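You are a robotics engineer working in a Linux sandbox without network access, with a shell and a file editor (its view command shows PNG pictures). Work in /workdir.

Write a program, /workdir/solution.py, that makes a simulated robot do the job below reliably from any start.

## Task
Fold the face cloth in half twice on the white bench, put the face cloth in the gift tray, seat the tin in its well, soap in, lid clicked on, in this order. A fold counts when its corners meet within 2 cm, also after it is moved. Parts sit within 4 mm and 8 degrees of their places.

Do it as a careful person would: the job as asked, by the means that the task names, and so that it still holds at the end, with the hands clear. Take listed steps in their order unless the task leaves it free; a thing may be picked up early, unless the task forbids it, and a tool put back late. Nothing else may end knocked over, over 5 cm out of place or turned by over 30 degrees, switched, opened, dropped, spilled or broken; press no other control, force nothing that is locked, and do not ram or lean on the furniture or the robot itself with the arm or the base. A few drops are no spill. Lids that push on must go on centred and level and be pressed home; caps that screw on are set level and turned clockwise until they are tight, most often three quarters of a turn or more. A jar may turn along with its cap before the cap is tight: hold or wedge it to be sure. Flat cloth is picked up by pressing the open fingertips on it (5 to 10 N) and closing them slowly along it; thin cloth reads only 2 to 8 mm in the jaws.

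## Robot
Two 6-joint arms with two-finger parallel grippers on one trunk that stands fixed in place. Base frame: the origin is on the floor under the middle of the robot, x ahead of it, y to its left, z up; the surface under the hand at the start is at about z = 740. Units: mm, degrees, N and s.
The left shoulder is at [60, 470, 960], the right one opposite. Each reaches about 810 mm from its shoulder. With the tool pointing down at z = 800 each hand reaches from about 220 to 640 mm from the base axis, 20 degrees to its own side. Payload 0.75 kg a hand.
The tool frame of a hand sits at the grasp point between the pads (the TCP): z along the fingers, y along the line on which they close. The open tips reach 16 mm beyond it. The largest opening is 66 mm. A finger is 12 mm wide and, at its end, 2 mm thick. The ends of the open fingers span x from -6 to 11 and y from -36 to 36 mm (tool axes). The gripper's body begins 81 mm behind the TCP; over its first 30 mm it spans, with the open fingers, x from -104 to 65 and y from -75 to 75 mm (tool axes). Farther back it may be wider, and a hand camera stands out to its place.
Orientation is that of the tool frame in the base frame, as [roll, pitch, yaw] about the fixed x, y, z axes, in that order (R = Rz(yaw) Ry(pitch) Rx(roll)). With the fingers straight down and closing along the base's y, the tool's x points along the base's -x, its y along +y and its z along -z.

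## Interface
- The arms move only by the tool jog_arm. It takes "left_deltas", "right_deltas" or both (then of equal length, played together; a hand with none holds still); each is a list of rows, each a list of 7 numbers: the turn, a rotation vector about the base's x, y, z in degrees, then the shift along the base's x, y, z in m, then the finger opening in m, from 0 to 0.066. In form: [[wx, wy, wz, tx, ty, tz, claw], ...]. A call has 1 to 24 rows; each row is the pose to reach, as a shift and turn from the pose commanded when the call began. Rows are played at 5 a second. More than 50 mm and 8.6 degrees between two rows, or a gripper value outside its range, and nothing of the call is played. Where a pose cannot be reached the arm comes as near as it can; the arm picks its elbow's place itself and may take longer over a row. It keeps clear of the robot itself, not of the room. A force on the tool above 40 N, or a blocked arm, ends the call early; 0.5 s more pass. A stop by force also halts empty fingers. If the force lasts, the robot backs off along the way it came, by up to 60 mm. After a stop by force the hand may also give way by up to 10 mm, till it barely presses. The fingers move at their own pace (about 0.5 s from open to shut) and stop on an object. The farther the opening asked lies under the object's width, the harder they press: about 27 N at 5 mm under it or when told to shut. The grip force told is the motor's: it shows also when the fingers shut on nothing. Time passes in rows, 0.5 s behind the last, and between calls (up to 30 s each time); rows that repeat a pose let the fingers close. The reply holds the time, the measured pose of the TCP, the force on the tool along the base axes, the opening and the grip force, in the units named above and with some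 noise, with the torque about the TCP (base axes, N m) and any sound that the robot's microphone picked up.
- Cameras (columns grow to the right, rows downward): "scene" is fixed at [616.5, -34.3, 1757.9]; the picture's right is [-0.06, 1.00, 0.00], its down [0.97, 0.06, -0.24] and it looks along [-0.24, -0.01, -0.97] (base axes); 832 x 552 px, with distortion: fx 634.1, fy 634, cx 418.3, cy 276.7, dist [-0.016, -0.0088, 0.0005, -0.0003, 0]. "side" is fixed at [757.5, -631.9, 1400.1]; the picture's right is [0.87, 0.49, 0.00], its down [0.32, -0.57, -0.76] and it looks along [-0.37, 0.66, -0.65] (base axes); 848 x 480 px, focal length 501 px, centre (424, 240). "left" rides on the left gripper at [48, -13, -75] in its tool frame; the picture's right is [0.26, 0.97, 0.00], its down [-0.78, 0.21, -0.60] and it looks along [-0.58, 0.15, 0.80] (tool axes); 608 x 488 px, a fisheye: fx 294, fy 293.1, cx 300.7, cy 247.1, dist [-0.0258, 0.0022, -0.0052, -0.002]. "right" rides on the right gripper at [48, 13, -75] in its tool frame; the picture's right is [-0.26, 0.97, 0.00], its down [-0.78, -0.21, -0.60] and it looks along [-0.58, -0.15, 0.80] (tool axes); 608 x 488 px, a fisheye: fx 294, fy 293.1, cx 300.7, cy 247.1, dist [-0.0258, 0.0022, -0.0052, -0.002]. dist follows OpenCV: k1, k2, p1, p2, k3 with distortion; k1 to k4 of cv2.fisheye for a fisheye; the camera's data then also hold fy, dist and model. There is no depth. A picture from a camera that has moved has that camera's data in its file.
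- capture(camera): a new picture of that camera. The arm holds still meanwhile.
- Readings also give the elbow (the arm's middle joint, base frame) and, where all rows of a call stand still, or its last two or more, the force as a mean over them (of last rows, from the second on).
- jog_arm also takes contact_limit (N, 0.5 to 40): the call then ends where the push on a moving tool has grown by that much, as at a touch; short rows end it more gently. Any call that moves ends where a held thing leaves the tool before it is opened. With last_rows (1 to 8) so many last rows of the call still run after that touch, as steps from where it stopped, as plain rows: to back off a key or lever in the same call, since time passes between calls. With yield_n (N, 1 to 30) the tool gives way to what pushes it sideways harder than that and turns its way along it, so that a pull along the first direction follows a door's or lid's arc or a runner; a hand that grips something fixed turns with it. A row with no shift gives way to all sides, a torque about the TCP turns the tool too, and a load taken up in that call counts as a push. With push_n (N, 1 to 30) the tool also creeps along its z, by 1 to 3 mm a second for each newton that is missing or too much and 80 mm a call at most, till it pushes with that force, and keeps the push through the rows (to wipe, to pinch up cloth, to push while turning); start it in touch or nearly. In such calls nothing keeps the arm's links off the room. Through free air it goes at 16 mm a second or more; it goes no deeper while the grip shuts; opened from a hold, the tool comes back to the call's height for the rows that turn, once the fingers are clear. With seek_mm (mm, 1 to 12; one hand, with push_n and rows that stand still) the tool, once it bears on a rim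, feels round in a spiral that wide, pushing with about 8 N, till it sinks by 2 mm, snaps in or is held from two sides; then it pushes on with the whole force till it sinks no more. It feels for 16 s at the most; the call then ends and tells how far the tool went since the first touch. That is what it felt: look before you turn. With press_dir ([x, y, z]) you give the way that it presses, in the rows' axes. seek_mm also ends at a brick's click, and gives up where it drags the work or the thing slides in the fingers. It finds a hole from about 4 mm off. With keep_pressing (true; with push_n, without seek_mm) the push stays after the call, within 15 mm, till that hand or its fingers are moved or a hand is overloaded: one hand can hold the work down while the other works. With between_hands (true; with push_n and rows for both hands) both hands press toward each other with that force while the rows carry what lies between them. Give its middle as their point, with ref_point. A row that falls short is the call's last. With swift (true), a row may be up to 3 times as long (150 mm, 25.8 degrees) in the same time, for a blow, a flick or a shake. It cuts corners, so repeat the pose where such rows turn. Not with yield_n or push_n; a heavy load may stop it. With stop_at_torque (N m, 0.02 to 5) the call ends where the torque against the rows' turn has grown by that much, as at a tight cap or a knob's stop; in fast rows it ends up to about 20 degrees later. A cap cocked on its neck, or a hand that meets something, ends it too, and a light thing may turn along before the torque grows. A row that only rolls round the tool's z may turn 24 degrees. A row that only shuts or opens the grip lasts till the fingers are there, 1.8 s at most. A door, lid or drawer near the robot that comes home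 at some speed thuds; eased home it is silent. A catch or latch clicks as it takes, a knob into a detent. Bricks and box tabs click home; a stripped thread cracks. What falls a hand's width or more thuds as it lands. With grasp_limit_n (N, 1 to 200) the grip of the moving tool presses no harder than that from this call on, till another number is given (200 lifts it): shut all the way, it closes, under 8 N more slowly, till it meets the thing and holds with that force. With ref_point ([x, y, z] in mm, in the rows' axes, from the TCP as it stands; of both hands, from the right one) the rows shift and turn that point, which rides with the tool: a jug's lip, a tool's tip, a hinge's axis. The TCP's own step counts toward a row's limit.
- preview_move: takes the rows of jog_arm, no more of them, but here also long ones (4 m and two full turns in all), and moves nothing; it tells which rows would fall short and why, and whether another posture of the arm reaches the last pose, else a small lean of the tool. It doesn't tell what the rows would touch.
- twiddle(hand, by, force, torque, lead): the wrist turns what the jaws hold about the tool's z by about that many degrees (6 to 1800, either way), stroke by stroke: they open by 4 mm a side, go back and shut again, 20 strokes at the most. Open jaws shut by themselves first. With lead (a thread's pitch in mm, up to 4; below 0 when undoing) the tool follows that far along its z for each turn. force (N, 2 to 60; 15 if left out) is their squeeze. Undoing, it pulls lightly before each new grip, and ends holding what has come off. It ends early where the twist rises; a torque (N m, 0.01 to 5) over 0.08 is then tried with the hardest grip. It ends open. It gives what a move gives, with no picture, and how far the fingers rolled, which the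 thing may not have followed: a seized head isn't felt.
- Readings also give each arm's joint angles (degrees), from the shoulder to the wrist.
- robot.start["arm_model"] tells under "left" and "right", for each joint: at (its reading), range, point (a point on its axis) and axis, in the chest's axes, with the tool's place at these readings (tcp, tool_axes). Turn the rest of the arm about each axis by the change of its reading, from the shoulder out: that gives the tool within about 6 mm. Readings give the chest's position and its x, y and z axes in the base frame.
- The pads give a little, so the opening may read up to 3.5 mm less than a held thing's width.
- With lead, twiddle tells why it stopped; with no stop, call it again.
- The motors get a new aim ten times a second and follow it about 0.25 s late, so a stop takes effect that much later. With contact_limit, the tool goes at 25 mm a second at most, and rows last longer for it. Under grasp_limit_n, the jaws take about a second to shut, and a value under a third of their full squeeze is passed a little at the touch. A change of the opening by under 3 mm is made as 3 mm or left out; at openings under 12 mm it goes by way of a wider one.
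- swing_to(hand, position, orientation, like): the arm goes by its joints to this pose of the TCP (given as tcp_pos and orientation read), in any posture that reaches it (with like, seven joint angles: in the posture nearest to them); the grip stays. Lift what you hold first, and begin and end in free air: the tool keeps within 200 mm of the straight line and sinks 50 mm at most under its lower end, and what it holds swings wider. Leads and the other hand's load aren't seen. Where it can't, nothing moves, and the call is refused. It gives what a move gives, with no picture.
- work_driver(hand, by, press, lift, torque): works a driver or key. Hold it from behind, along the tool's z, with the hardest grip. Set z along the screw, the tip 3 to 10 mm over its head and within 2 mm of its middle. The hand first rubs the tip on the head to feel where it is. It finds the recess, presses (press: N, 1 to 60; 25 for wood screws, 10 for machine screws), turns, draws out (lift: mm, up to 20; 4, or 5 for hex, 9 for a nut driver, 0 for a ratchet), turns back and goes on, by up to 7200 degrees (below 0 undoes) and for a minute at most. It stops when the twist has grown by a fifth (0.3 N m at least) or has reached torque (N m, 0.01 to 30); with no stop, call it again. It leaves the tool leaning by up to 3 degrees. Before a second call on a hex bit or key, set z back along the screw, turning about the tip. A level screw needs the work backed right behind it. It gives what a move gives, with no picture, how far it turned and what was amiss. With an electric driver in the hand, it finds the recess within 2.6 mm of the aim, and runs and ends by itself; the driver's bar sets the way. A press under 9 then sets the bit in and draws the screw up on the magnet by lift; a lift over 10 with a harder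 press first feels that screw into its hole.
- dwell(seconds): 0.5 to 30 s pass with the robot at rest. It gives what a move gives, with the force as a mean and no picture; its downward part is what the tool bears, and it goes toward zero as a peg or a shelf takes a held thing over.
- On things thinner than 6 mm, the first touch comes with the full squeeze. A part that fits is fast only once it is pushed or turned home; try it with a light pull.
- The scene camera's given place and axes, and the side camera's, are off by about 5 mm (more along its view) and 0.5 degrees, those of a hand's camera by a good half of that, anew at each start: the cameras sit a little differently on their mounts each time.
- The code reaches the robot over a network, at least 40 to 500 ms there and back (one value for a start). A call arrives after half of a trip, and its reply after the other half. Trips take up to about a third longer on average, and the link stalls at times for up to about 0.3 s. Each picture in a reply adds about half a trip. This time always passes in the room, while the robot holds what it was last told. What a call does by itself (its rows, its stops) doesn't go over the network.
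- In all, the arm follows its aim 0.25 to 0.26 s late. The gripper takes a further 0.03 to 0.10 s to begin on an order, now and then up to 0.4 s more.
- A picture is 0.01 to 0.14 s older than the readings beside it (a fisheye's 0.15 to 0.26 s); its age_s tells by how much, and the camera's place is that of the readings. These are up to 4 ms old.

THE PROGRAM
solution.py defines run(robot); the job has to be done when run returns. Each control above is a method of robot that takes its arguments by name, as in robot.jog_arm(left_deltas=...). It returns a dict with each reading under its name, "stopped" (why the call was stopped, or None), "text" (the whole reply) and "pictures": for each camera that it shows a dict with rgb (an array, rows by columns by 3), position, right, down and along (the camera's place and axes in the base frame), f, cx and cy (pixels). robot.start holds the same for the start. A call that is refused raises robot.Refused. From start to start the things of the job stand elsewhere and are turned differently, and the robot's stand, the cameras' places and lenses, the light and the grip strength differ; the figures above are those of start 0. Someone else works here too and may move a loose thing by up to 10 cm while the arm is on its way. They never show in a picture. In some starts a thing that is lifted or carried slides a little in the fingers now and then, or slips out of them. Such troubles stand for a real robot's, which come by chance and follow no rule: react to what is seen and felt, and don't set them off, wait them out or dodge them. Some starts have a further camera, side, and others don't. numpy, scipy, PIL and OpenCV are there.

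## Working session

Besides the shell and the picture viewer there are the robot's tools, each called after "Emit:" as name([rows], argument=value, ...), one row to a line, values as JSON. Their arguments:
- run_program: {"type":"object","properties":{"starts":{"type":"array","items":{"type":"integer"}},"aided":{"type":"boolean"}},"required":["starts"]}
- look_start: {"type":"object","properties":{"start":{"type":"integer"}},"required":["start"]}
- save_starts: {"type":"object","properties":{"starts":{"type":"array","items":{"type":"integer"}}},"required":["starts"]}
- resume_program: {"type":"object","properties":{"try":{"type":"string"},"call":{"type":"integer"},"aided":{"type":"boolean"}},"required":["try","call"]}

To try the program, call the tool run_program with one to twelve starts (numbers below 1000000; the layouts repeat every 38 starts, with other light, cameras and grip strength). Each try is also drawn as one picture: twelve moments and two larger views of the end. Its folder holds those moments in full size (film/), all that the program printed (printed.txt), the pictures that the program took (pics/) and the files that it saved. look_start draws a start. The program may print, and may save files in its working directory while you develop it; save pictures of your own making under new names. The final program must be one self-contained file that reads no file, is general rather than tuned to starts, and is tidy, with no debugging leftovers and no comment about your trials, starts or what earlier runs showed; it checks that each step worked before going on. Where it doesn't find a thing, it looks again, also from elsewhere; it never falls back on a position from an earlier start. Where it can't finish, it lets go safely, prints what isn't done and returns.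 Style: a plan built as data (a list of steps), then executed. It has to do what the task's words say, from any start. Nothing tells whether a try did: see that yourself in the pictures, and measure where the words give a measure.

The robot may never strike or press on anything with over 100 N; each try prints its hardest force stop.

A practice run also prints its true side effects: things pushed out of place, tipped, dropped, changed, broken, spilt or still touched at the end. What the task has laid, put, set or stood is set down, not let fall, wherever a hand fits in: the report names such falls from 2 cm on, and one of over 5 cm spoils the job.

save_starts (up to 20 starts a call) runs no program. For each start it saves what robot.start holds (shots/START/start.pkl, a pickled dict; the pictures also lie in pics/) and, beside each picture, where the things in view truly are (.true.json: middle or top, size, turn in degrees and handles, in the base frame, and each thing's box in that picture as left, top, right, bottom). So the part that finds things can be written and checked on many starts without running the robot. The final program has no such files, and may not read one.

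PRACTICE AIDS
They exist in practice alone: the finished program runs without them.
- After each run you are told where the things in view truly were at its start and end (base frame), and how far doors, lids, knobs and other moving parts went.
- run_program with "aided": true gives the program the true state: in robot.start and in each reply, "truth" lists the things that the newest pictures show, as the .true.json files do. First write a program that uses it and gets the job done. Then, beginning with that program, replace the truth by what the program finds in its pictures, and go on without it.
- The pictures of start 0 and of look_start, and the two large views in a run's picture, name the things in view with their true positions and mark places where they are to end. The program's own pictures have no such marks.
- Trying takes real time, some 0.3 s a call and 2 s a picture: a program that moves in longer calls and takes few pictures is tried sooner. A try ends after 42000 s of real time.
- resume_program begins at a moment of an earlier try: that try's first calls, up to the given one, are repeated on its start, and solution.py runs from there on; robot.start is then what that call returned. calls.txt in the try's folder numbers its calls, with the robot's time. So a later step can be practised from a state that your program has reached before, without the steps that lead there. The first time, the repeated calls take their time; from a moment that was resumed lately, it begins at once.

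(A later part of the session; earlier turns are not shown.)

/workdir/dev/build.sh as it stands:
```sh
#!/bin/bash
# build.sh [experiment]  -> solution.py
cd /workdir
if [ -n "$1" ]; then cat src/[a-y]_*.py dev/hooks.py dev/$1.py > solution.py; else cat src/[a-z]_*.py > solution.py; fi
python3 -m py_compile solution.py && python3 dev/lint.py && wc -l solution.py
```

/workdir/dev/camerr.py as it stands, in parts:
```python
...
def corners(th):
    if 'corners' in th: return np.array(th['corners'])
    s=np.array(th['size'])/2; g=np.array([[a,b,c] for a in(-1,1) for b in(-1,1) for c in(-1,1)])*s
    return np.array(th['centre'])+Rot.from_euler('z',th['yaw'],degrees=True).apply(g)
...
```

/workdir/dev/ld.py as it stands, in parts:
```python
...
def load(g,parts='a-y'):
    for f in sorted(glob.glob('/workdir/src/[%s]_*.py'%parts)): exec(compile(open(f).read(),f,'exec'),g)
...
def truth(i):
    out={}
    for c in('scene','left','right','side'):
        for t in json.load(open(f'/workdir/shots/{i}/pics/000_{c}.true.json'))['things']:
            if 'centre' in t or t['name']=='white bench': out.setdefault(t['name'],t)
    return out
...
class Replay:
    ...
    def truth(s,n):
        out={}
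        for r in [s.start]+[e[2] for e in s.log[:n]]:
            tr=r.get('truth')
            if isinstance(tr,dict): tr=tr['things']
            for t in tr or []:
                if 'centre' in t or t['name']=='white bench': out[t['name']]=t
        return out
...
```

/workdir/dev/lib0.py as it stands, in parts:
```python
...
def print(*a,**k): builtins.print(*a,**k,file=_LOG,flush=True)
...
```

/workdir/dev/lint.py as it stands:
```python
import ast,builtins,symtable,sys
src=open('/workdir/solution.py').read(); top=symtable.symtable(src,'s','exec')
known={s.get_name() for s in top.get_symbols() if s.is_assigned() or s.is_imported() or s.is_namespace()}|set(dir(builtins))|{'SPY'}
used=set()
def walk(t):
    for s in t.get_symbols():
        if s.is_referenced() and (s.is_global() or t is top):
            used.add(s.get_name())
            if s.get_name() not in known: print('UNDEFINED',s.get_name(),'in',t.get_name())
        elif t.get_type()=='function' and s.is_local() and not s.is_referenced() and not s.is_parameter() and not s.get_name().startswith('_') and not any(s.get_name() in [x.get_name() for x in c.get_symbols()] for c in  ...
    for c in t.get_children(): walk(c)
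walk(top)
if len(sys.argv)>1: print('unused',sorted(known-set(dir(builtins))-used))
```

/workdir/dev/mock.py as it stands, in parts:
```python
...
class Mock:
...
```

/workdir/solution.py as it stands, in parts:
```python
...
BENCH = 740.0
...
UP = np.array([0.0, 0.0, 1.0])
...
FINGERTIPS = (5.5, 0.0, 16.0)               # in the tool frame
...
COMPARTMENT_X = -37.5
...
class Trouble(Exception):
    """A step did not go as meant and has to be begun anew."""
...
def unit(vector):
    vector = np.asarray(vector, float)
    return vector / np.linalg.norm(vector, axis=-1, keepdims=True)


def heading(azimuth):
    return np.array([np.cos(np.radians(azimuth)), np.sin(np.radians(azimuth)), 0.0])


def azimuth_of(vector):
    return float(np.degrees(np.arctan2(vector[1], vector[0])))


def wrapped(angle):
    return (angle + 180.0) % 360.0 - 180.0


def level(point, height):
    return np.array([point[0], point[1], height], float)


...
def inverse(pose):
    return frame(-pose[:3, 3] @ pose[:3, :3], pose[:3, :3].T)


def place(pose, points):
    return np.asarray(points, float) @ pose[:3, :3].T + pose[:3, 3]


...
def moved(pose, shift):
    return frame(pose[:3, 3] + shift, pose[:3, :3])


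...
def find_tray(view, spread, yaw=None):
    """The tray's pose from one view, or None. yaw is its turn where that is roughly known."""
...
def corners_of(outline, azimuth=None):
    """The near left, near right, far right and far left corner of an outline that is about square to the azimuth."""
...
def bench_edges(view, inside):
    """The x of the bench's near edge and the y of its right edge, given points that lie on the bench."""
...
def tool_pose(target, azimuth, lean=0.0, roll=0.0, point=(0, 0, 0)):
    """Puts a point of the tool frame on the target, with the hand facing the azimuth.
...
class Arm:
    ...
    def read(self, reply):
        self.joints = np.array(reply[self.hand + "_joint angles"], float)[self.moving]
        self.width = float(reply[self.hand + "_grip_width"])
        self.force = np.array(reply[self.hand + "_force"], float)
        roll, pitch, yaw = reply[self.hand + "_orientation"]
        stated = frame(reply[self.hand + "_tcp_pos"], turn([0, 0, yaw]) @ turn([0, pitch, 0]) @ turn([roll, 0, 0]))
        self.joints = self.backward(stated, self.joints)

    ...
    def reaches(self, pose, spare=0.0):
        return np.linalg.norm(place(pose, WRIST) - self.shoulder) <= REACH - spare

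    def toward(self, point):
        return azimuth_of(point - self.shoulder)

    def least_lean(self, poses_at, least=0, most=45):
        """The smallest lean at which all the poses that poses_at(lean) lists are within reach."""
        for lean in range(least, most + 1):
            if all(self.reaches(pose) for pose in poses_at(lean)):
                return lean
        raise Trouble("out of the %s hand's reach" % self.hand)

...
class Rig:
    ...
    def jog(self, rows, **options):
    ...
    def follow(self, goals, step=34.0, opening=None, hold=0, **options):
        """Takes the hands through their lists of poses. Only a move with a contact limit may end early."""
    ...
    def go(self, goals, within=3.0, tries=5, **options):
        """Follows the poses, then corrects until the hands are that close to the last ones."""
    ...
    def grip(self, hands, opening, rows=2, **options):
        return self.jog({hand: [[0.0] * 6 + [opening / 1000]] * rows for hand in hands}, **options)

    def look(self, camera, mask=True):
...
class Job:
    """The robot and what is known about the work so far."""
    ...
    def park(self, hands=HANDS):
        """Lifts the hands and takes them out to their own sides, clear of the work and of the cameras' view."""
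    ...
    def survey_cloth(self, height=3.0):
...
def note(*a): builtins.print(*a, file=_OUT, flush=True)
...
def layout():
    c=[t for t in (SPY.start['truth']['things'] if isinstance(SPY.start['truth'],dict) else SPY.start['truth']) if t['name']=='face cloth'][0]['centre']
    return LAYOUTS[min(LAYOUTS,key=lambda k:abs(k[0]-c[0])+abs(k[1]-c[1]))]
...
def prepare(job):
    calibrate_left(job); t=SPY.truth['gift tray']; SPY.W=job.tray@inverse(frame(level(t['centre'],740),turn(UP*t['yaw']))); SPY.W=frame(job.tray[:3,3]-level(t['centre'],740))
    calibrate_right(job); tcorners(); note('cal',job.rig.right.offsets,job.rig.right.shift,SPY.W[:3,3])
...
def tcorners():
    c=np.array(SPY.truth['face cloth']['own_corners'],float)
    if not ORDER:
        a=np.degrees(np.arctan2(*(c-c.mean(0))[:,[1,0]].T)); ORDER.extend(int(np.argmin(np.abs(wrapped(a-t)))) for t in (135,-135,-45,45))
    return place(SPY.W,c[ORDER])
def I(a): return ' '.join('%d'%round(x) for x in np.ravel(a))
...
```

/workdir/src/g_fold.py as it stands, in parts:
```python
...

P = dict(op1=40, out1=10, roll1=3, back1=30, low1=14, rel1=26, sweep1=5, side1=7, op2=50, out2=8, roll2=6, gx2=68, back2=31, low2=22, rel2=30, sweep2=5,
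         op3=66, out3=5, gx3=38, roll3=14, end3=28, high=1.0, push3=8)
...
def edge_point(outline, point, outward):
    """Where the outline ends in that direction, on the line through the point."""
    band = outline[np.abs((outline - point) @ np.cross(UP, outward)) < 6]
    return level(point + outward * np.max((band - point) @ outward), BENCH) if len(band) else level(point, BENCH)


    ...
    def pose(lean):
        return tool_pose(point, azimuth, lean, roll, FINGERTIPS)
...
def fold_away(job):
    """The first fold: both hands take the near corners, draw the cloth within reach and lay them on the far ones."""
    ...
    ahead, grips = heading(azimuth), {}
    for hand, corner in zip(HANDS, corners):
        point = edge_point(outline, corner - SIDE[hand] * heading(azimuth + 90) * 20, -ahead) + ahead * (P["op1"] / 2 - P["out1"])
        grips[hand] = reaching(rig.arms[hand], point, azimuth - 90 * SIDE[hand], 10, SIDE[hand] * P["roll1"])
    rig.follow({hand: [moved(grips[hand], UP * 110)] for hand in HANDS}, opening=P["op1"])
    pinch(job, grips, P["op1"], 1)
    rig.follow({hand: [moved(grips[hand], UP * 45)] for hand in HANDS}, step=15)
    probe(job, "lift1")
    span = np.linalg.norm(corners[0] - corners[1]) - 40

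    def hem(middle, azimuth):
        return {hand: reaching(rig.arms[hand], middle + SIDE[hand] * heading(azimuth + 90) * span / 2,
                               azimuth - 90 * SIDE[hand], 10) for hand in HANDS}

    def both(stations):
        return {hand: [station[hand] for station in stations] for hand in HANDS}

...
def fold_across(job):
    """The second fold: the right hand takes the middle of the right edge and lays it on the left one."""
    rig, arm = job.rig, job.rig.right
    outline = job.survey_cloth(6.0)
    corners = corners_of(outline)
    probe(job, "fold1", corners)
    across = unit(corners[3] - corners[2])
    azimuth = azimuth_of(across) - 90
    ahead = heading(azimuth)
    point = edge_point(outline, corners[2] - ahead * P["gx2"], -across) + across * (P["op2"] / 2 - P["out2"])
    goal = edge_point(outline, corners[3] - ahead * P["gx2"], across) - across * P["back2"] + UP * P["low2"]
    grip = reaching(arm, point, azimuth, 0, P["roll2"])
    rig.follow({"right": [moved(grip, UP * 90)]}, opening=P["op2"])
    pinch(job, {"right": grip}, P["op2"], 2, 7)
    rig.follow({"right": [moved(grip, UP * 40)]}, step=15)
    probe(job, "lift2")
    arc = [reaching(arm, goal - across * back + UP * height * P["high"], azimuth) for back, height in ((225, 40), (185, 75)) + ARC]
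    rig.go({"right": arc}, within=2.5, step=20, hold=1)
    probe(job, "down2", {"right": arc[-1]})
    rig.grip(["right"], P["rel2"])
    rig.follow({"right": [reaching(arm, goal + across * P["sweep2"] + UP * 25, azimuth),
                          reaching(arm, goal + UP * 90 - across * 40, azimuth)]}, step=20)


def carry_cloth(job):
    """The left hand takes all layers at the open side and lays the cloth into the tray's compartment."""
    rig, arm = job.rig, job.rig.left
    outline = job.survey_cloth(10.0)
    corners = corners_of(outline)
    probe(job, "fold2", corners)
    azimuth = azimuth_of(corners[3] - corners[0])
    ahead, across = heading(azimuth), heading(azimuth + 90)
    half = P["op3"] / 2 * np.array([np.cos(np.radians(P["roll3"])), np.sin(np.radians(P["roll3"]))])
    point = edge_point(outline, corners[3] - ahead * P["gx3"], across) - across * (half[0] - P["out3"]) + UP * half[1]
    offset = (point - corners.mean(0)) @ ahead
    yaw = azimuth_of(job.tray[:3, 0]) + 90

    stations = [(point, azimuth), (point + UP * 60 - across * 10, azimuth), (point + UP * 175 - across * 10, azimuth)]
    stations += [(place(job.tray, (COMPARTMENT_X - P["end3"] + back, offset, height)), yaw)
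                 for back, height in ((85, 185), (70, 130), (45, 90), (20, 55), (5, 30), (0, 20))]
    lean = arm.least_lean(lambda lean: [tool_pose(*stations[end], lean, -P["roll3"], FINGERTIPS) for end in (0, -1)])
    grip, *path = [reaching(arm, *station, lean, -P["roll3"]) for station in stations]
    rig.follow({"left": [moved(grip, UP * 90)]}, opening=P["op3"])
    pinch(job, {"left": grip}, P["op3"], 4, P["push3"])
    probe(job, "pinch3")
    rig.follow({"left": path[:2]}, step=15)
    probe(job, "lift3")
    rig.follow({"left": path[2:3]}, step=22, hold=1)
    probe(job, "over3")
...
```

View /workdir/dev/img/a.png

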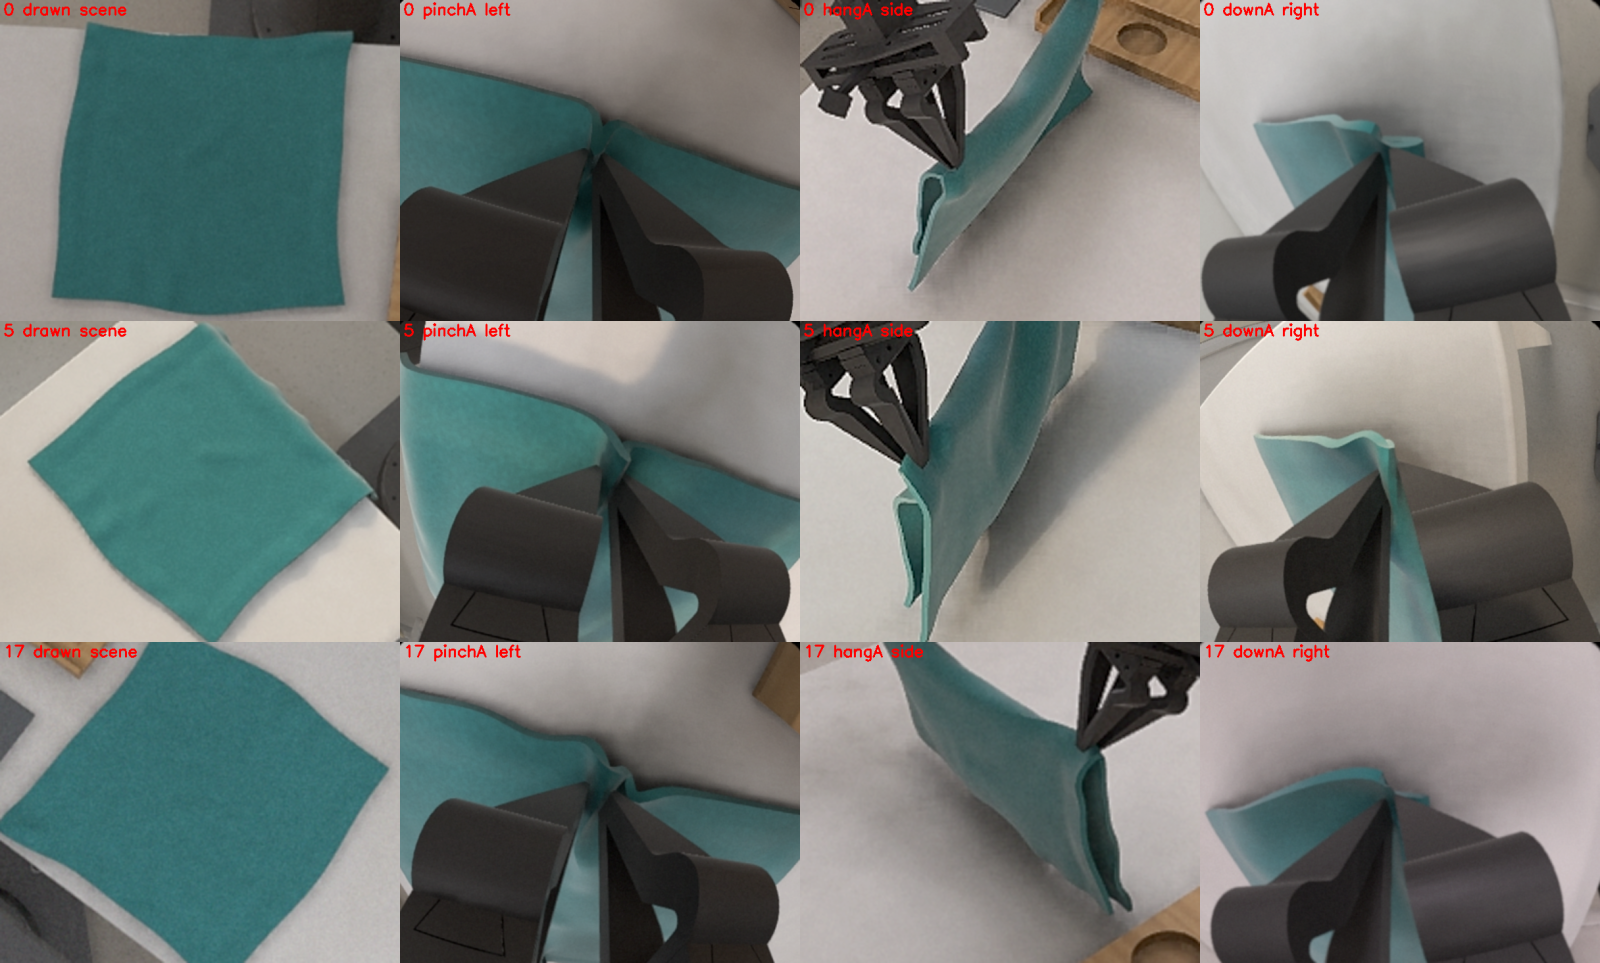

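```bash
cd /workdir
python3 - <<'E'
s=open('src/g_fold.py').read()
s=s.replace('back2=31,','back2=38, shift2=-6, wide1=0, turn3=0,').replace('gx3=38','gx3=32')
s=s.replace("span = np.linalg.norm(corners[0] - corners[1]) - 40","span = np.linalg.norm(corners[0] - corners[1]) - 40 + P[\"wide1\"]")
s=s.replace('- across * P["back2"] + UP * P["low2"]','- across * P["back2"] + ahead * P["shift2"] + UP * P["low2"]')
s=s.replace('''    probe(job, "fold2", corners)
''','''    probe(job, "squared", corners)
''')
old=s[s.index('    yaw = azimuth_of(job.tray[:3, 0]) + 90'):s.index('    lean = arm.least_lean(lambda lean: [tool_pose(*stations')]
new='''    yaw = azimuth_of(job.tray[:3, 0]) + 90 + P["turn3"]
    middle = place(job.tray, (COMPARTMENT_X, 0, 0))
    stations = [(point, azimuth), (point + UP * 60 - across * 10, azimuth), (point + UP * 175 - across * 10, azimuth)]
    stations += [(middle + heading(yaw) * offset + heading(yaw + 90) * (P["end3"] - back) + UP * height, yaw)
                 for back, height in ((85, 185), (70, 130), (45, 90), (20, 55), (5, 30), (0, 20))]
'''
s=s.replace(old,new)
open('src/g_fold.py','w').write(s)
E
cat > dev/x5.py <<'E'
Q=dict(depth=22,lane=20,roll=14,low=1.5,order=0,over=10,inset=50)
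def probe(job,tag,data=None):
    rig=job.rig
    for c in {'down1':['left','right'],'down2':['right'],'pinch3':['left'],'down3':['left'],'carried':['scene'],'push':['left'],'walled':['scene']}.get(tag,[]): rig.look(c)
    c=tcorners(); tips={h:place(a.pose,FINGERTIPS) for h,a in rig.arms.items()}
    SPY.extra.setdefault('probe',[]).append((tag,len(SPY.log),c,tips,{h:a.width for h,a in rig.arms.items()},data,SPY.truth['face cloth']['top_z']))
    note('##',tag,c.round().tolist(),tips)
    if tag in('fold1','fold2','squared','carried','nudged','walled'): print(tag,*[I((c[k]-c[3])[:2]) if tag!='fold1' else I((c[k]-c[3-k])[:2]) for k in ((0,1) if tag=='fold1' else (0,1,2))],'' if tag=='fold1' else '=%d z%d'%(np.linalg.norm(c[:,None,:2]-c[:,:2],axis=2).max(),np.ptp(c[:,2])),sep='|')
def nudge(job,outline,corner,out,side,floor):
    rig,arm=job.rig,job.rig.left
    p=level(edge_point(outline,corner-side*Q['lane'],out),floor+Q['low'])
    best=None
    for s in (1,-1):
        az=azimuth_of(out)-90*s
        if abs(wrapped(az-arm.toward(p)))>125: continue
        for lean in range(0,46):
          for sg in (1,-1):
            path=[tool_pose(q,az,lean*sg,-s*Q['roll'],FINGERTIPS) for q in (p+out*18+UP*50,p+out*18,p-out*(Q['depth']-3))]
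            if best is None or lean<best[0]:
                if all(arm.reaches(x) for x in path): best=(lean,path)
    if best is None: raise Trouble('nudge out of reach')
    path=best[1]; path=[moved(x,UP*6*np.sin(np.radians(best[0]))) for x in path]
    rig.follow({'left':path[:1]},opening=0)
    rig.go({'left':[moved(path[1],UP*2)]},within=1.5,step=15,hold=1)
    rig.follow({'left':[path[1],path[2]]},step=6,hold=1)
    probe(job,'push',(p,path[2]))
    rig.follow({'left':[moved(path[2],out*12+UP*4),moved(path[2],out*14+UP*60)]},step=15)
def square(job,tag,turned,floor):
    outline=job.survey_cloth(floor-BENCH+10); corners=corners_of(outline); probe(job,tag,corners)
    k=3 if not turned else 0; c=corners[k]; a,b=unit(c-corners[k-1]),unit(c-corners[(k+1)%4])
    for out,side in ((a,b),(b,a))[::1-2*Q['order']]: nudge(job,outline,c,out,side,floor)
def wall(job):
    rig,arm=job.rig,job.rig.left
    outline=job.survey_cloth(15); corners=corners_of(outline); probe(job,'nudged',corners)
    s=-1 if P['turn3'] else 1; c=place(inverse(job.tray),corners[0 if P['turn3'] else 3])
    inset=np.array([1,-s,0])*Q['inset']
    a=level(place(job.tray,c+inset),BENCH+27); b=level(place(job.tray,np.array([-145-Q['over'],s*(105+Q['over']),0])+inset),BENCH+27)
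    az=arm.toward(a); lean=arm.least_lean(lambda l:[tool_pose(q+UP*30,az,l,0,FINGERTIPS) for q in(a,b)])
    A,B=(tool_pose(q,az,lean,0,FINGERTIPS) for q in(a,b))
    rig.follow({'left':[moved(A,UP*60)]},opening=24); rig.go({'left':[moved(A,UP*12)]},within=2,hold=1)
    rig.follow({'left':[A]},step=6); press=dict(push_n=4,press_dir=[0,0,-1])
    for _ in range(4):
        h=arm.pose[2,3]; rig.grip(['left'],24,3,**press)
        if h-arm.pose[2,3]<1.5: break
    d=level(B[:3,3]-arm.pose[:3,3],0)
    rig.jog({'left':[[0.,0.,0.,*map(float,d*k/12/1000),.024] for k in list(range(1,13))+[12,12]]},**press)
    probe(job,'push',(b,B))
    rig.follow({'left':[moved(arm.pose,UP*70)]},step=15); job.park(); probe(job,'walled')
def experiment(job):
    V={0:dict(turn3=90),2:dict(wide1=8,turn3=90,order=1),5:dict(wide1=14,turn3=90,depth=30),9:dict(wide1=8,turn3=90,depth=30,lane=28),15:dict(wide1=14,turn3=90,lane=14),17:dict(wide1=8,roll=22,turn3=90),21:dict(wide1=14,turn3=90,over=18),31:dict(turn3=90,over=18,depth=30)}.get(layout(),{})
    P.update(V); Q.update(V); print(V)
    prepare(job); fold_away(job); fold_across(job); square(job,'fold2',False,BENCH); carry_cloth(job); square(job,'x',P['turn3'],BENCH+5); wall(job)
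E
dev/build.sh x5
cat > dev/m5.py <<'E'
import sys,json,traceback; sys.path.insert(0,'/workdir/dev'); from mock import *
import os; os.chdir('/tmp')
G={}; exec(open('/workdir/solution.py').read(),G); globals().update({k:v for k,v in G.items() if k[0]!='_'})
G['probe']=G['note']=lambda *a,**k:None; P['turn3']=90
def rect(c,w,h,az=0):
    P=[c+heading(az)*a*w/2+heading(az+90)*b*h/2 for a,b in((-1,1),(-1,-1),(1,-1),(1,1),(-1,1))]
    return np.vstack([np.linspace(p,q,int(np.linalg.norm(q-p)),endpoint=False) for p,q in zip(P,P[1:])])
for n in map(int,sys.argv[1:]) if sys.argv[1:] else range(38):
    m=Mock(G,n); job=Job(m)
    try:
        job.park(); job.scene=job.rig.look('scene'); job.tray=find_tray(job.scene,[15,15,8,.5,.5,5]).pose
        T=json.load(open('/workdir/shots/%d/pics/000_scene.true.json'%n))['things']
        pts=np.vstack([np.array(t['centre'])-[0,30,0] for t in T if 'centre' in t and t['name'] in('soap tin','soap tin lid','round soap')]+[np.array(t['centre'])-[0,135,0] for t in T if 'centre' in t and t['name']=='tin board']+[place(job.tray,(151,-111,0))])
        G['clutter']=lambda v:pts
        C=np.array([t for t in T if t['name']=='face cloth'][0]['own_corners'],float); o0=rect(C.mean(0),303,303,(azimuth_of(C[1]-C[0])+45)%90-45)
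        e,r=bench_edges(job.scene,o0); ll=max(min(20,pts[:,1].min()-30),r+320); far=max(e+190,460)
        o1=rect(np.array([far-76,ll-151,743]),152,302); o2=rect(np.array([far-76,ll-76,743]),152,152); o3=rect(place(job.tray,(COMPARTMENT_X,0,10)),152,152,azimuth_of(job.tray[:3,0])+90)
        G['cloth_outline']=lambda v,h=3:o1; G['cloth_end']=lambda *a:0
        for f,o in((fold_away,o0),(fold_across,o1),(lambda j:square(j,'',False,740),o2),(carry_cloth,o2),(lambda j:square(j,'',True,745),o3),(wall,o3)):
            job.survey_cloth=lambda h=3,o=o:(job.park(),o)[1]; f(job)
        print('%d:%d,%d'%(n,e,ll),m.worst[:1] or '',end=' ')
    except Exception: print('\n',n,[l.strip()[17:60] for l in traceback.format_exc().split('\n') if 'line' in l][1:4],traceback.format_exc().split('\n')[-2])
E
python3 dev/m5.py | cut -c1-1500
```

```text
1105 solution.py
0:270,20  
 1 ['v/m5.py", line 19, in <lambda>', 'line 1084, in square', 'line 1074, in nudge'] Trouble: nudge out of reach
2:276,20  
 3 ['line 987, in carry_cloth', 'line 875, in reaching', 'line 647, in least_lean'] Trouble: out of the left hand's reach
4:278,20 [(56, 'left', 0, 1, -2, 63, [488.0, 4.0, 759.0])] 
 5 ['v/m5.py", line 19, in <lambda>', 'line 1084, in square', 'line 1074, in nudge'] Trouble: nudge out of reach
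6:282,20 [(56, 'left', 0, 1, -2, 62, [492.0, 4.0, 759.0])] 
 7 ['v/m5.py", line 19, in <lambda>', 'line 1084, in square', 'line 1074, in nudge'] Trouble: nudge out of reach

 8 ['v/m5.py", line 19, in <lambda>', 'line 1084, in square', 'line 1074, in nudge'] Trouble: nudge out of reach
9:230,20  10:284,20 [(56, 'left', 0, 1, -2, 62, [494.0, 4.0, 759.0])] 11:278,20 [(62, 'left', 0, 1, -2, 63, [488.0, 4.0, 757.0])] 12:268,20  13:222,20  14:326,84 [(56, 'left', 0, 1, -2, 66, [537.0, 69.0, 759.0])] 15:274,10 [(56, 'left', 0, 1, -2, 62, [484.0, -5.0, 759.0])] 
 16 ['line 987, in carry_cloth', 'line 875, in reaching', 'line 647, in least_lean'] Trouble: out of the left hand's reach

 17 ['v/m5.py", line 19, in <lambda>', 'line 1084, in square', 'line 1074, in nudge'] Trouble: nudge out of reach

 18 ['v/m5.py", line 19, in <lambda>', 'line 1084, in square', 'line 1074, in nudge'] Trouble: nudge out of reach
19:278,13 [(56, 'left', 0, 1, -2, 62, [488.0, -3.0, 759.0])] 20:274,-10 [(56, 'left', 0, 1, 0, 58, [484.0, -25.0, 759.0])] 21:276,34  22:286,20 [(56, 'left', 0, 1, -2, 61, [496.0, 5.0, 759.0])] 23:282,20 [(62, 'left', 0, 1, -2, 62, [492.0, 4.0, 757.0])] 24:280,20 [(56, 'left', 0, 1, -2, 62, [490.0, 4.0, 759.0])] 25:276,20 [(62, 'left', 0, 1, -2, 63, [486.0, 3.0, 757.0])] 26:274,20  27:274,20  28:288,20 [(56, 'left', 0, 1, -1, 62, [498.0, 5.0, 759.0])] 29:280,10 [(56, 'left', 0, 1, -1, 61, [490.0, -5.0, 759.0])] 30:238,34 [(82, 'left', 0, 2, -44, 13, [395.0, 463.0, 761.0])] 31:232,20  32:288,20 [(56, 'left', 0, 1, -1, 62, [498.0, 5.0, 759.0])] 33:268,20  34:270,20  
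 35 ['v/m5.py", line 19, in <lambda>', 'line 1084, in square', 'line 1074, in nudge'] Trouble: nudge out of reach
36:286,20 [(56, 'left', 0, 1, -2, 61, [496.0, 5.0, 759.0])] 
 37 ['v/m5.py", line 19, in <lambda>', 'line 1084, in square', 'line 1074, in nudge'] Trouble: nudge out of reach
```

```bash
cd /workdir; python3 - <<'E'
s=open('dev/x5.py').read()
s=s.replace("5:dict(wide1=14","12:dict(wide1=14",1) if False else s.replace(",5:dict(",",12:dict(").replace(",15:dict(",",13:dict(").replace(",17:dict(wide1=8,roll=22",",26:dict(wide1=8,roll=4")
s=s.replace("    if best is None: raise Trouble('nudge out of reach')","    if best is None and Q['roll']>0: Q['roll']-=5; return nudge(job,outline,corner,out,side,floor)")
open('dev/x5.py','w').write(s)
E
dev/build.sh x5; python3 dev/m5.py 0 2 9 12 13 21 26 31
```

```text
1105 solution.py
0:270,20  2:276,20  9:230,20  12:268,20  13:222,20  21:276,34  26:274,20  31:232,20  
```

Emit:
run_program(starts=[0,2,9,12,13,21,26,31], aided=true)

```text
start 0: the program ran to its end; ended at 196 s after 108 calls; force stops 1, the hardest at 40 N; side effects: none; picture: runs/014_start0/film.png
truly, at the start (base frame, mm): face cloth middle [528.0, -172.0, 743.0], its own corners [[333.0, -66.0, 743.0], [420.0, -355.0, 743.0], [712.0, -274.0, 743.0], [626.0, 15.0, 743.0]], 100% lying open; white bench top [680.0, 190.0, 740.0], turned -90.0 degrees; gift tray top [572.0, 247.0, 745.0], turned -95.0 degrees; gift tray middle [569.0, 210.0, 754.0], turned -95.0 degrees; soap tin middle [330.0, 313.0, 760.0], turned -129.0 degrees; round soap middle [366.0, 205.0, 758.0], turned 90.0 degrees; soap tin lid middle [318.0, 130.0, 752.0], turned -172.0 degrees; tin board middle [366.0, 205.0, 743.0], turned -90.0 degrees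; folded yellow t-shirt middle [504.0, 556.0, 775.0], turned -89.0 degrees
truly, at the end (base frame, mm): face cloth middle [590.0, 264.0, 761.0], its own corners [[537.0, 343.0, 757.0], [517.0, 314.0, 758.0], [532.0, 333.0, 767.0], [513.0, 325.0, 748.0]], 26% lying open; white bench top [680.0, 190.0, 740.0], turned -90.0 degrees; gift tray top [581.0, 251.0, 745.0], turned -98.0 degrees; gift tray middle [576.0, 214.0, 754.0], turned -98.0 degrees; soap tin middle [330.0, 313.0, 760.0], turned -129.0 degrees; round soap middle [366.0, 205.0, 758.0], turned 90.0 degrees; soap tin lid middle [318.0, 130.0, 752.0], turned -172.0 degrees; folded yellow t-shirt middle [504.0, 556.0, 775.0], turned -89.0 degrees; shirt board middle [510.0, 560.0, 743.0], turned -90.0 degrees; folded yellow t-shirt middle [521.0, 561.0, 755.0], turned -91.0 degrees; tin board middle [366.0, 205.0, 743.0], turned -90.0 degrees
{'turn3': 90}
fold1|5 -5|-16 5|
fold2|7 -5|-14 7|1 -1|=24 z19
squared|11 -5|-9 8|7 -3|=23 z14
carried|23 20|6 -10|19 10|=34 z19
<run_path>.Trouble: move stopped: stopped in row 3 (left hand): the force on the tool passed its limit at 40 N (the readings are from after the stop); the commanded pose is now the measured one

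start 2: the program ran to its end; ended at 187 s after 101 calls; force stops 1, the hardest at 48 N; side effects: none; picture: runs/014_start2/film.png
truly, at the start (base frame, mm): face cloth middle [535.0, -55.0, 743.0], its own corners [[354.0, 73.0, 743.0], [406.0, -224.0, 743.0], [706.0, -178.0, 743.0], [654.0, 119.0, 743.0]], 100% lying open; white bench top [680.0, 290.0, 740.0], turned -90.0 degrees; gift tray top [560.0, 337.0, 745.0], turned -95.0 degrees; gift tray middle [557.0, 300.0, 754.0], turned -95.0 degrees; soap tin middle [366.0, 395.0, 760.0], turned 90.0 degrees; round soap middle [366.0, 305.0, 758.0], turned 90.0 degrees; soap tin lid middle [340.0, 192.0, 752.0], turned 126.0 degrees; tin board middle [366.0, 305.0, 743.0], turned -90.0 degrees; folded yellow t-shirt middle [503.0, 656.0, 775.0], turned -89.0 degrees; folded yellow t-shirt middle [520.0, 661.0, 755.0], turned -91.0 degrees; shirt board middle [510.0, 660.0, 743.0], turned -90.0 degrees
truly, at the end (base frame, mm): face cloth middle [570.0, 356.0, 761.0], its own corners [[528.0, 432.0, 754.0], [499.0, 421.0, 748.0], [514.0, 429.0, 765.0], [512.0, 418.0, 750.0]], 25% lying open; white bench top [680.0, 290.0, 740.0], turned -90.0 degrees; gift tray top [564.0, 336.0, 745.0], turned -96.0 degrees; gift tray middle [560.0, 299.0, 754.0], turned -96.0 degrees; soap tin middle [366.0, 395.0, 760.0], turned 90.0 degrees; round soap middle [366.0, 305.0, 758.0], turned 90.0 degrees; soap tin lid middle [340.0, 192.0, 752.0], turned 126.0 degrees; folded yellow t-shirt middle [503.0, 656.0, 775.0], turned -89.0 degrees; folded yellow t-shirt middle [520.0, 661.0, 755.0], turned -91.0 degrees; shirt board middle [510.0, 660.0, 743.0], turned -90.0 degrees; tin board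 middle [366.0, 305.0, 743.0], turned -90.0 degrees
{'wide1': 8, 'turn3': 90, 'order': 1}
fold1|4 0|-1 5|
fold2|3 -1|-6 19|-2 9|=21 z19
squared|10 0|2 19|4 8|=20 z16
carried|16 13|-13 3|2 10|=30 z17
<run_path>.Trouble: move stopped: stopped in row 2 (left hand): the force on the tool passed its limit at 48 N (the readings are from after the stop); the commanded pose is now the measured one

start 9: the program ran to its end; ended at 249 s after 139 calls; force stops 0; side effects: none; picture: runs/014_start9/film.png
truly, at the start (base frame, mm): face cloth middle [456.0, -69.0, 743.0], its own corners [[299.0, 87.0, 743.0], [300.0, -215.0, 743.0], [604.0, -219.0, 743.0], [602.0, 83.0, 743.0]], 100% lying open; white bench top [630.0, 290.0, 740.0], turned -90.0 degrees; gift tray top [520.0, 356.0, 745.0], turned -91.0 degrees; gift tray middle [519.0, 318.0, 754.0], turned -91.0 degrees; soap tin middle [289.0, 445.0, 759.0], turned -29.0 degrees; round soap middle [316.0, 305.0, 758.0], turned 90.0 degrees; soap tin lid middle [274.0, 185.0, 751.0], turned -123.0 degrees; tin board middle [316.0, 305.0, 743.0], turned -90.0 degrees; folded yellow t-shirt middle [453.0, 656.0, 775.0], turned -89.0 degrees; folded yellow t-shirt middle [470.0, 661.0, 755.0], turned -91.0 degrees; shirt board middle [460.0, 660.0, 743.0], turned -90.0 degrees
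truly, at the end (base frame, mm): face cloth middle [497.0, 390.0, 762.0], its own corners [[441.0, 429.0, 753.0], [442.0, 440.0, 751.0], [426.0, 468.0, 771.0], [440.0, 431.0, 747.0]], 24% lying open; white bench top [630.0, 290.0, 740.0], turned -90.0 degrees; gift tray top [538.0, 346.0, 745.0], turned -93.0 degrees; gift tray middle [536.0, 308.0, 754.0], turned -93.0 degrees; soap tin middle [289.0, 445.0, 759.0], turned -29.0 degrees; round soap middle [316.0, 305.0, 758.0], turned 90.0 degrees; soap tin lid middle [274.0, 185.0, 751.0], turned -123.0 degrees; folded yellow t-shirt middle [453.0, 656.0, 775.0], turned -89.0 degrees; tin board middle [316.0, 305.0, 743.0], turned -90.0 degrees; folded yellow t-shirt middle [470.0, 661.0, 755.0], turned -91.0 degrees; shirt board middle [460.0, 660.0, 743.0], turned -90.0 degrees
{'wide1': 8, 'turn3': 90, 'depth': 30, 'lane': 28}
fold1|-15 10|-5 16|
fold2|-15 9|-4 11|3 10|=18 z17
squared|-8 10|6 9|15 8|=23 z12
carried|8 3|4 14|4 25|=25 z8
nudged|3 -1|2 11|2 21|=22 z8
walled|1 -2|2 9|-14 37|=41 z24

start 12: the program ran to its end; ended at 211 s after 119 calls; force stops 1, the hardest at 40 N; side effects: none; picture: runs/014_start12/film.png
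truly, at the start (base frame, mm): face cloth middle [496.0, -126.0, 743.0], its own corners [[314.0, 1.0, 743.0], [368.0, -296.0, 743.0], [668.0, -248.0, 743.0], [614.0, 49.0, 743.0]], 100% lying open; white bench top [680.0, 240.0, 740.0], turned -90.0 degrees; gift tray top [584.0, 296.0, 745.0], turned -96.0 degrees; gift tray middle [580.0, 259.0, 754.0], turned -96.0 degrees; soap tin middle [366.0, 345.0, 760.0], turned 90.0 degrees; round soap middle [366.0, 255.0, 758.0], turned 90.0 degrees; soap tin lid middle [332.0, 175.0, 752.0], turned -69.0 degrees; tin board middle [366.0, 255.0, 743.0], turned -90.0 degrees; folded yellow t-shirt middle [504.0, 606.0, 775.0], turned -89.0 degrees; folded yellow t-shirt middle [521.0, 611.0, 755.0], turned -91.0 degrees; shirt board middle [510.0, 610.0, 743.0], turned -90.0 degrees
truly, at the end (base frame, mm): face cloth middle [606.0, 302.0, 760.0], its own corners [[554.0, 384.0, 751.0], [560.0, 387.0, 757.0], [558.0, 383.0, 763.0], [562.0, 378.0, 748.0]], 26% lying open; white bench top [680.0, 240.0, 740.0], turned -90.0 degrees; gift tray top [606.0, 287.0, 745.0], turned -102.0 degrees; gift tray middle [598.0, 251.0, 754.0], turned -102.0 degrees; soap tin middle [366.0, 345.0, 760.0], turned 90.0 degrees; round soap middle [366.0, 255.0, 758.0], turned 90.0 degrees; soap tin lid middle [332.0, 175.0, 752.0], turned -69.0 degrees; folded yellow t-shirt middle [504.0, 606.0, 775.0], turned -89.0 degrees; shirt board middle [510.0, 610.0, 743.0], turned -90.0 degrees; folded yellow t-shirt middle [521.0, 611.0, 755.0], turned -91.0 degrees; tin board middle [366.0, 255.0, 743.0], turned -90.0 degrees
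{'wide1': 14, 'turn3': 90, 'depth': 30}
fold1|1 10|3 16|
fold2|2 10|6 10|2 10|=11 z20
squared|3 9|5 9|4 8|=10 z19
carried|-10 5|-3 9|-4 6|=11 z16
<run_path>.Trouble: move stopped: stopped in row 2 (left hand): the force on the tool passed its limit at 40 N (the readings are from after the stop); the commanded pose is now the measured one

start 13: the program ran to its end; ended at 238 s after 120 calls; force stops 1, the hardest at 45 N; side effects: none; picture: runs/014_start13/film.png
truly, at the start (base frame, mm): face cloth middle [450.0, -85.0, 743.0], its own corners [[250.0, 11.0, 743.0], [351.0, -273.0, 743.0], [639.0, -177.0, 743.0], [538.0, 107.0, 743.0]], 100% lying open; white bench top [630.0, 290.0, 740.0], turned -90.0 degrees; gift tray top [538.0, 345.0, 745.0], turned -96.0 degrees; gift tray middle [534.0, 308.0, 754.0], turned -96.0 degrees; soap tin middle [283.0, 389.0, 760.0], turned 67.0 degrees; round soap middle [313.0, 313.0, 758.0], turned 89.0 degrees; soap tin lid middle [292.0, 196.0, 752.0], turned 141.0 degrees; tin board middle [313.0, 313.0, 743.0], turned -91.0 degrees; folded yellow t-shirt middle [453.0, 656.0, 775.0], turned -89.0 degrees
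truly, at the end (base frame, mm): face cloth middle [555.0, 355.0, 761.0], its own corners [[500.0, 435.0, 752.0], [493.0, 424.0, 758.0], [512.0, 439.0, 757.0], [495.0, 423.0, 748.0]], 26% lying open; white bench top [630.0, 290.0, 740.0], turned -90.0 degrees; gift tray top [554.0, 343.0, 745.0], turned -100.0 degrees; gift tray middle [547.0, 306.0, 754.0], turned -100.0 degrees; soap tin middle [283.0, 389.0, 760.0], turned 67.0 degrees; round soap middle [313.0, 313.0, 758.0], turned 89.0 degrees; soap tin lid middle [292.0, 196.0, 752.0], turned 141.0 degrees; folded yellow t-shirt middle [453.0, 656.0, 775.0], turned -89.0 degrees; shirt board middle [460.0, 660.0, 743.0], turned -90.0 degrees; folded yellow t-shirt middle [470.0, 661.0, 755.0], turned -91.0 degrees; tin board middle [313.0, 313.0, 743.0], turned -91.0 degrees
{'wide1': 14, 'turn3': 90, 'lane': 14}
fold1|6 3|-12 7|
fold2|7 2|-6 8|8 0|=16 z19
squared|9 1|-1 8|11 -1|=15 z13
carried|4 13|-3 1|16 18|=25 z10
<run_path>.Trouble: move stopped: stopped in row 2 (left hand): the force on the tool passed its limit at 45 N (the readings are from after the stop); the commanded pose is now the measured one

start 21: the program ran to its end; ended at 224 s after 133 calls; force stops 0; side effects: none; picture: runs/014_start21/film.png
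truly, at the start (base frame, mm): face cloth middle [504.0, -21.0, 743.0], its own corners [[371.0, 157.0, 743.0], [328.0, -142.0, 743.0], [628.0, -191.0, 743.0], [671.0, 108.0, 743.0]], 100% lying open; white bench top [680.0, 340.0, 740.0], turned -90.0 degrees; gift tray top [582.0, 378.0, 745.0], turned -105.0 degrees; gift tray middle [573.0, 342.0, 754.0], turned -105.0 degrees; soap tin middle [313.0, 427.0, 759.0], turned -143.0 degrees; round soap middle [361.0, 349.0, 758.0], turned 91.0 degrees; soap tin lid middle [306.0, 267.0, 751.0], turned -110.0 degrees; tin board middle [361.0, 349.0, 743.0], turned -89.0 degrees
truly, at the end (base frame, mm): face cloth middle [565.0, 424.0, 763.0], its own corners [[531.0, 491.0, 754.0], [527.0, 496.0, 750.0], [523.0, 512.0, 772.0], [525.0, 491.0, 747.0]], 22% lying open; white bench top [680.0, 340.0, 740.0], turned -90.0 degrees; gift tray top [593.0, 369.0, 745.0], turned -108.0 degrees; gift tray middle [581.0, 333.0, 754.0], turned -108.0 degrees; soap tin middle [313.0, 427.0, 759.0], turned -143.0 degrees; round soap middle [361.0, 349.0, 758.0], turned 91.0 degrees; soap tin lid middle [306.0, 267.0, 751.0], turned -110.0 degrees; tin board middle [361.0, 349.0, 743.0], turned -89.0 degrees; folded yellow t-shirt middle [503.0, 706.0, 775.0], turned -89.0 degrees; folded yellow t-shirt middle [520.0, 711.0, 755.0], turned -91.0 degrees; shirt board middle [510.0, 710.0, 743.0], turned -90.0 degrees
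{'wide1': 14, 'turn3': 90, 'over': 18}
fold1|-14 13|3 16|
fold2|-12 9|-2 16|-1 15|=16 z20
squared|-11 10|1 17|2 13|=17 z14
carried|9 1|-2 9|1 11|=13 z15
nudged|9 1|-2 9|2 11|=13 z17
walled|6 0|2 5|-2 21|=22 z25

start 26: the program ran to its end; ended at 196 s after 102 calls; force stops 1, the hardest at 40 N; side effects: none; picture: runs/014_start26/film.png
truly, at the start (base frame, mm): face cloth middle [521.0, -64.0, 743.0], its own corners [[360.0, 88.0, 743.0], [369.0, -214.0, 743.0], [673.0, -210.0, 743.0], [663.0, 92.0, 743.0]], 100% lying open; white bench top [680.0, 290.0, 740.0], turned -90.0 degrees; gift tray top [568.0, 325.0, 745.0], turned -91.0 degrees; gift tray middle [567.0, 288.0, 754.0], turned -91.0 degrees; soap tin middle [337.0, 445.0, 760.0], turned -170.0 degrees; round soap middle [355.0, 335.0, 758.0], turned 90.0 degrees; soap tin lid middle [335.0, 206.0, 752.0], turned -51.0 degrees; tin board middle [355.0, 335.0, 743.0], turned -90.0 degrees; folded yellow t-shirt middle [503.0, 656.0, 775.0], turned -89.0 degrees
truly, at the end (base frame, mm): face cloth middle [577.0, 331.0, 763.0], its own corners [[490.0, 381.0, 749.0], [495.0, 378.0, 756.0], [501.0, 386.0, 774.0], [481.0, 351.0, 748.0]], 25% lying open; white bench top [680.0, 290.0, 740.0], turned -90.0 degrees; gift tray top [582.0, 323.0, 745.0], turned -92.0 degrees; gift tray middle [580.0, 286.0, 754.0], turned -92.0 degrees; soap tin middle [337.0, 445.0, 760.0], turned -170.0 degrees; round soap middle [355.0, 335.0, 758.0], turned 90.0 degrees; soap tin lid middle [335.0, 206.0, 752.0], turned -51.0 degrees; tin board middle [355.0, 335.0, 743.0], turned -90.0 degrees; folded yellow t-shirt middle [503.0, 656.0, 775.0], turned -89.0 degrees; shirt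 board middle [510.0, 660.0, 743.0], turned -90.0 degrees; folded yellow t-shirt middle [520.0, 661.0, 755.0], turned -91.0 degrees
{'wide1': 8, 'roll': 4, 'turn3': 90}
fold1|5 3|-1 12|
fold2|8 2|4 7|6 2|=8 z19
squared|10 4|12 6|13 -2|=13 z17
carried|9 31|15 28|20 36|=41 z28
<run_path>.Trouble: move stopped: stopped in row 2 (left hand): the force on the tool passed its limit at 40 N (the readings are from after the stop); the commanded pose is now the measured one

start 31: the program ran to its end; ended at 214 s after 105 calls; force stops 1, the hardest at 42 N; side effects: none; picture: runs/014_start31/film.png
truly, at the start (base frame, mm): face cloth middle [434.0, -138.0, 743.0], its own corners [[293.0, 33.0, 743.0], [265.0, -268.0, 743.0], [566.0, -302.0, 743.0], [594.0, -1.0, 743.0]], 100% lying open; white bench top [630.0, 240.0, 740.0], turned -90.0 degrees; gift tray top [518.0, 281.0, 745.0], turned -93.0 degrees; gift tray middle [516.0, 243.0, 754.0], turned -93.0 degrees; soap tin middle [284.0, 339.0, 760.0], turned 95.0 degrees; round soap middle [307.0, 265.0, 758.0], turned 86.0 degrees; soap tin lid middle [301.0, 175.0, 752.0], turned 86.0 degrees; tin board middle [307.0, 265.0, 743.0], turned -94.0 degrees; folded yellow t-shirt middle [453.0, 606.0, 775.0], turned -89.0 degrees; folded yellow t-shirt middle [470.0, 611.0, 755.0], turned -91.0 degrees; shirt board middle [460.0, 610.0, 743.0], turned -90.0 degrees
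truly, at the end (base frame, mm): face cloth middle [518.0, 291.0, 760.0], its own corners [[451.0, 361.0, 751.0], [440.0, 352.0, 757.0], [454.0, 360.0, 761.0], [432.0, 338.0, 748.0]], 26% lying open; white bench top [630.0, 240.0, 740.0], turned -90.0 degrees; gift tray top [515.0, 281.0, 745.0], turned -93.0 degrees; gift tray middle [513.0, 243.0, 754.0], turned -93.0 degrees; soap tin middle [284.0, 339.0, 760.0], turned 95.0 degrees; round soap middle [307.0, 265.0, 758.0], turned 86.0 degrees; soap tin lid middle [301.0, 175.0, 752.0], turned 86.0 degrees; tin board middle [307.0, 265.0, 743.0], turned -94.0 degrees; folded yellow t-shirt middle [453.0, 606.0, 775.0], turned -89.0 degrees; shirt board middle [460.0, 610.0, 743.0], turned -90.0 degrees; folded yellow t-shirt middle [470.0, 611.0, 755.0], turned -91.0 degrees
{'turn3': 90, 'over': 18, 'depth': 30}
fold1|4 -1|0 12|
fold2|6 -1|-5 16|-1 5|=20 z22
squared|7 -1|-3 16|2 3|=19 z15
carried|19 23|8 15|21 22|=30 z13
<run_path>.Trouble: move stopped: stopped in row 2 (left hand): the force on the tool passed its limit at 42 N (the readings are from after the stop); the commanded pose is now the measured one
```

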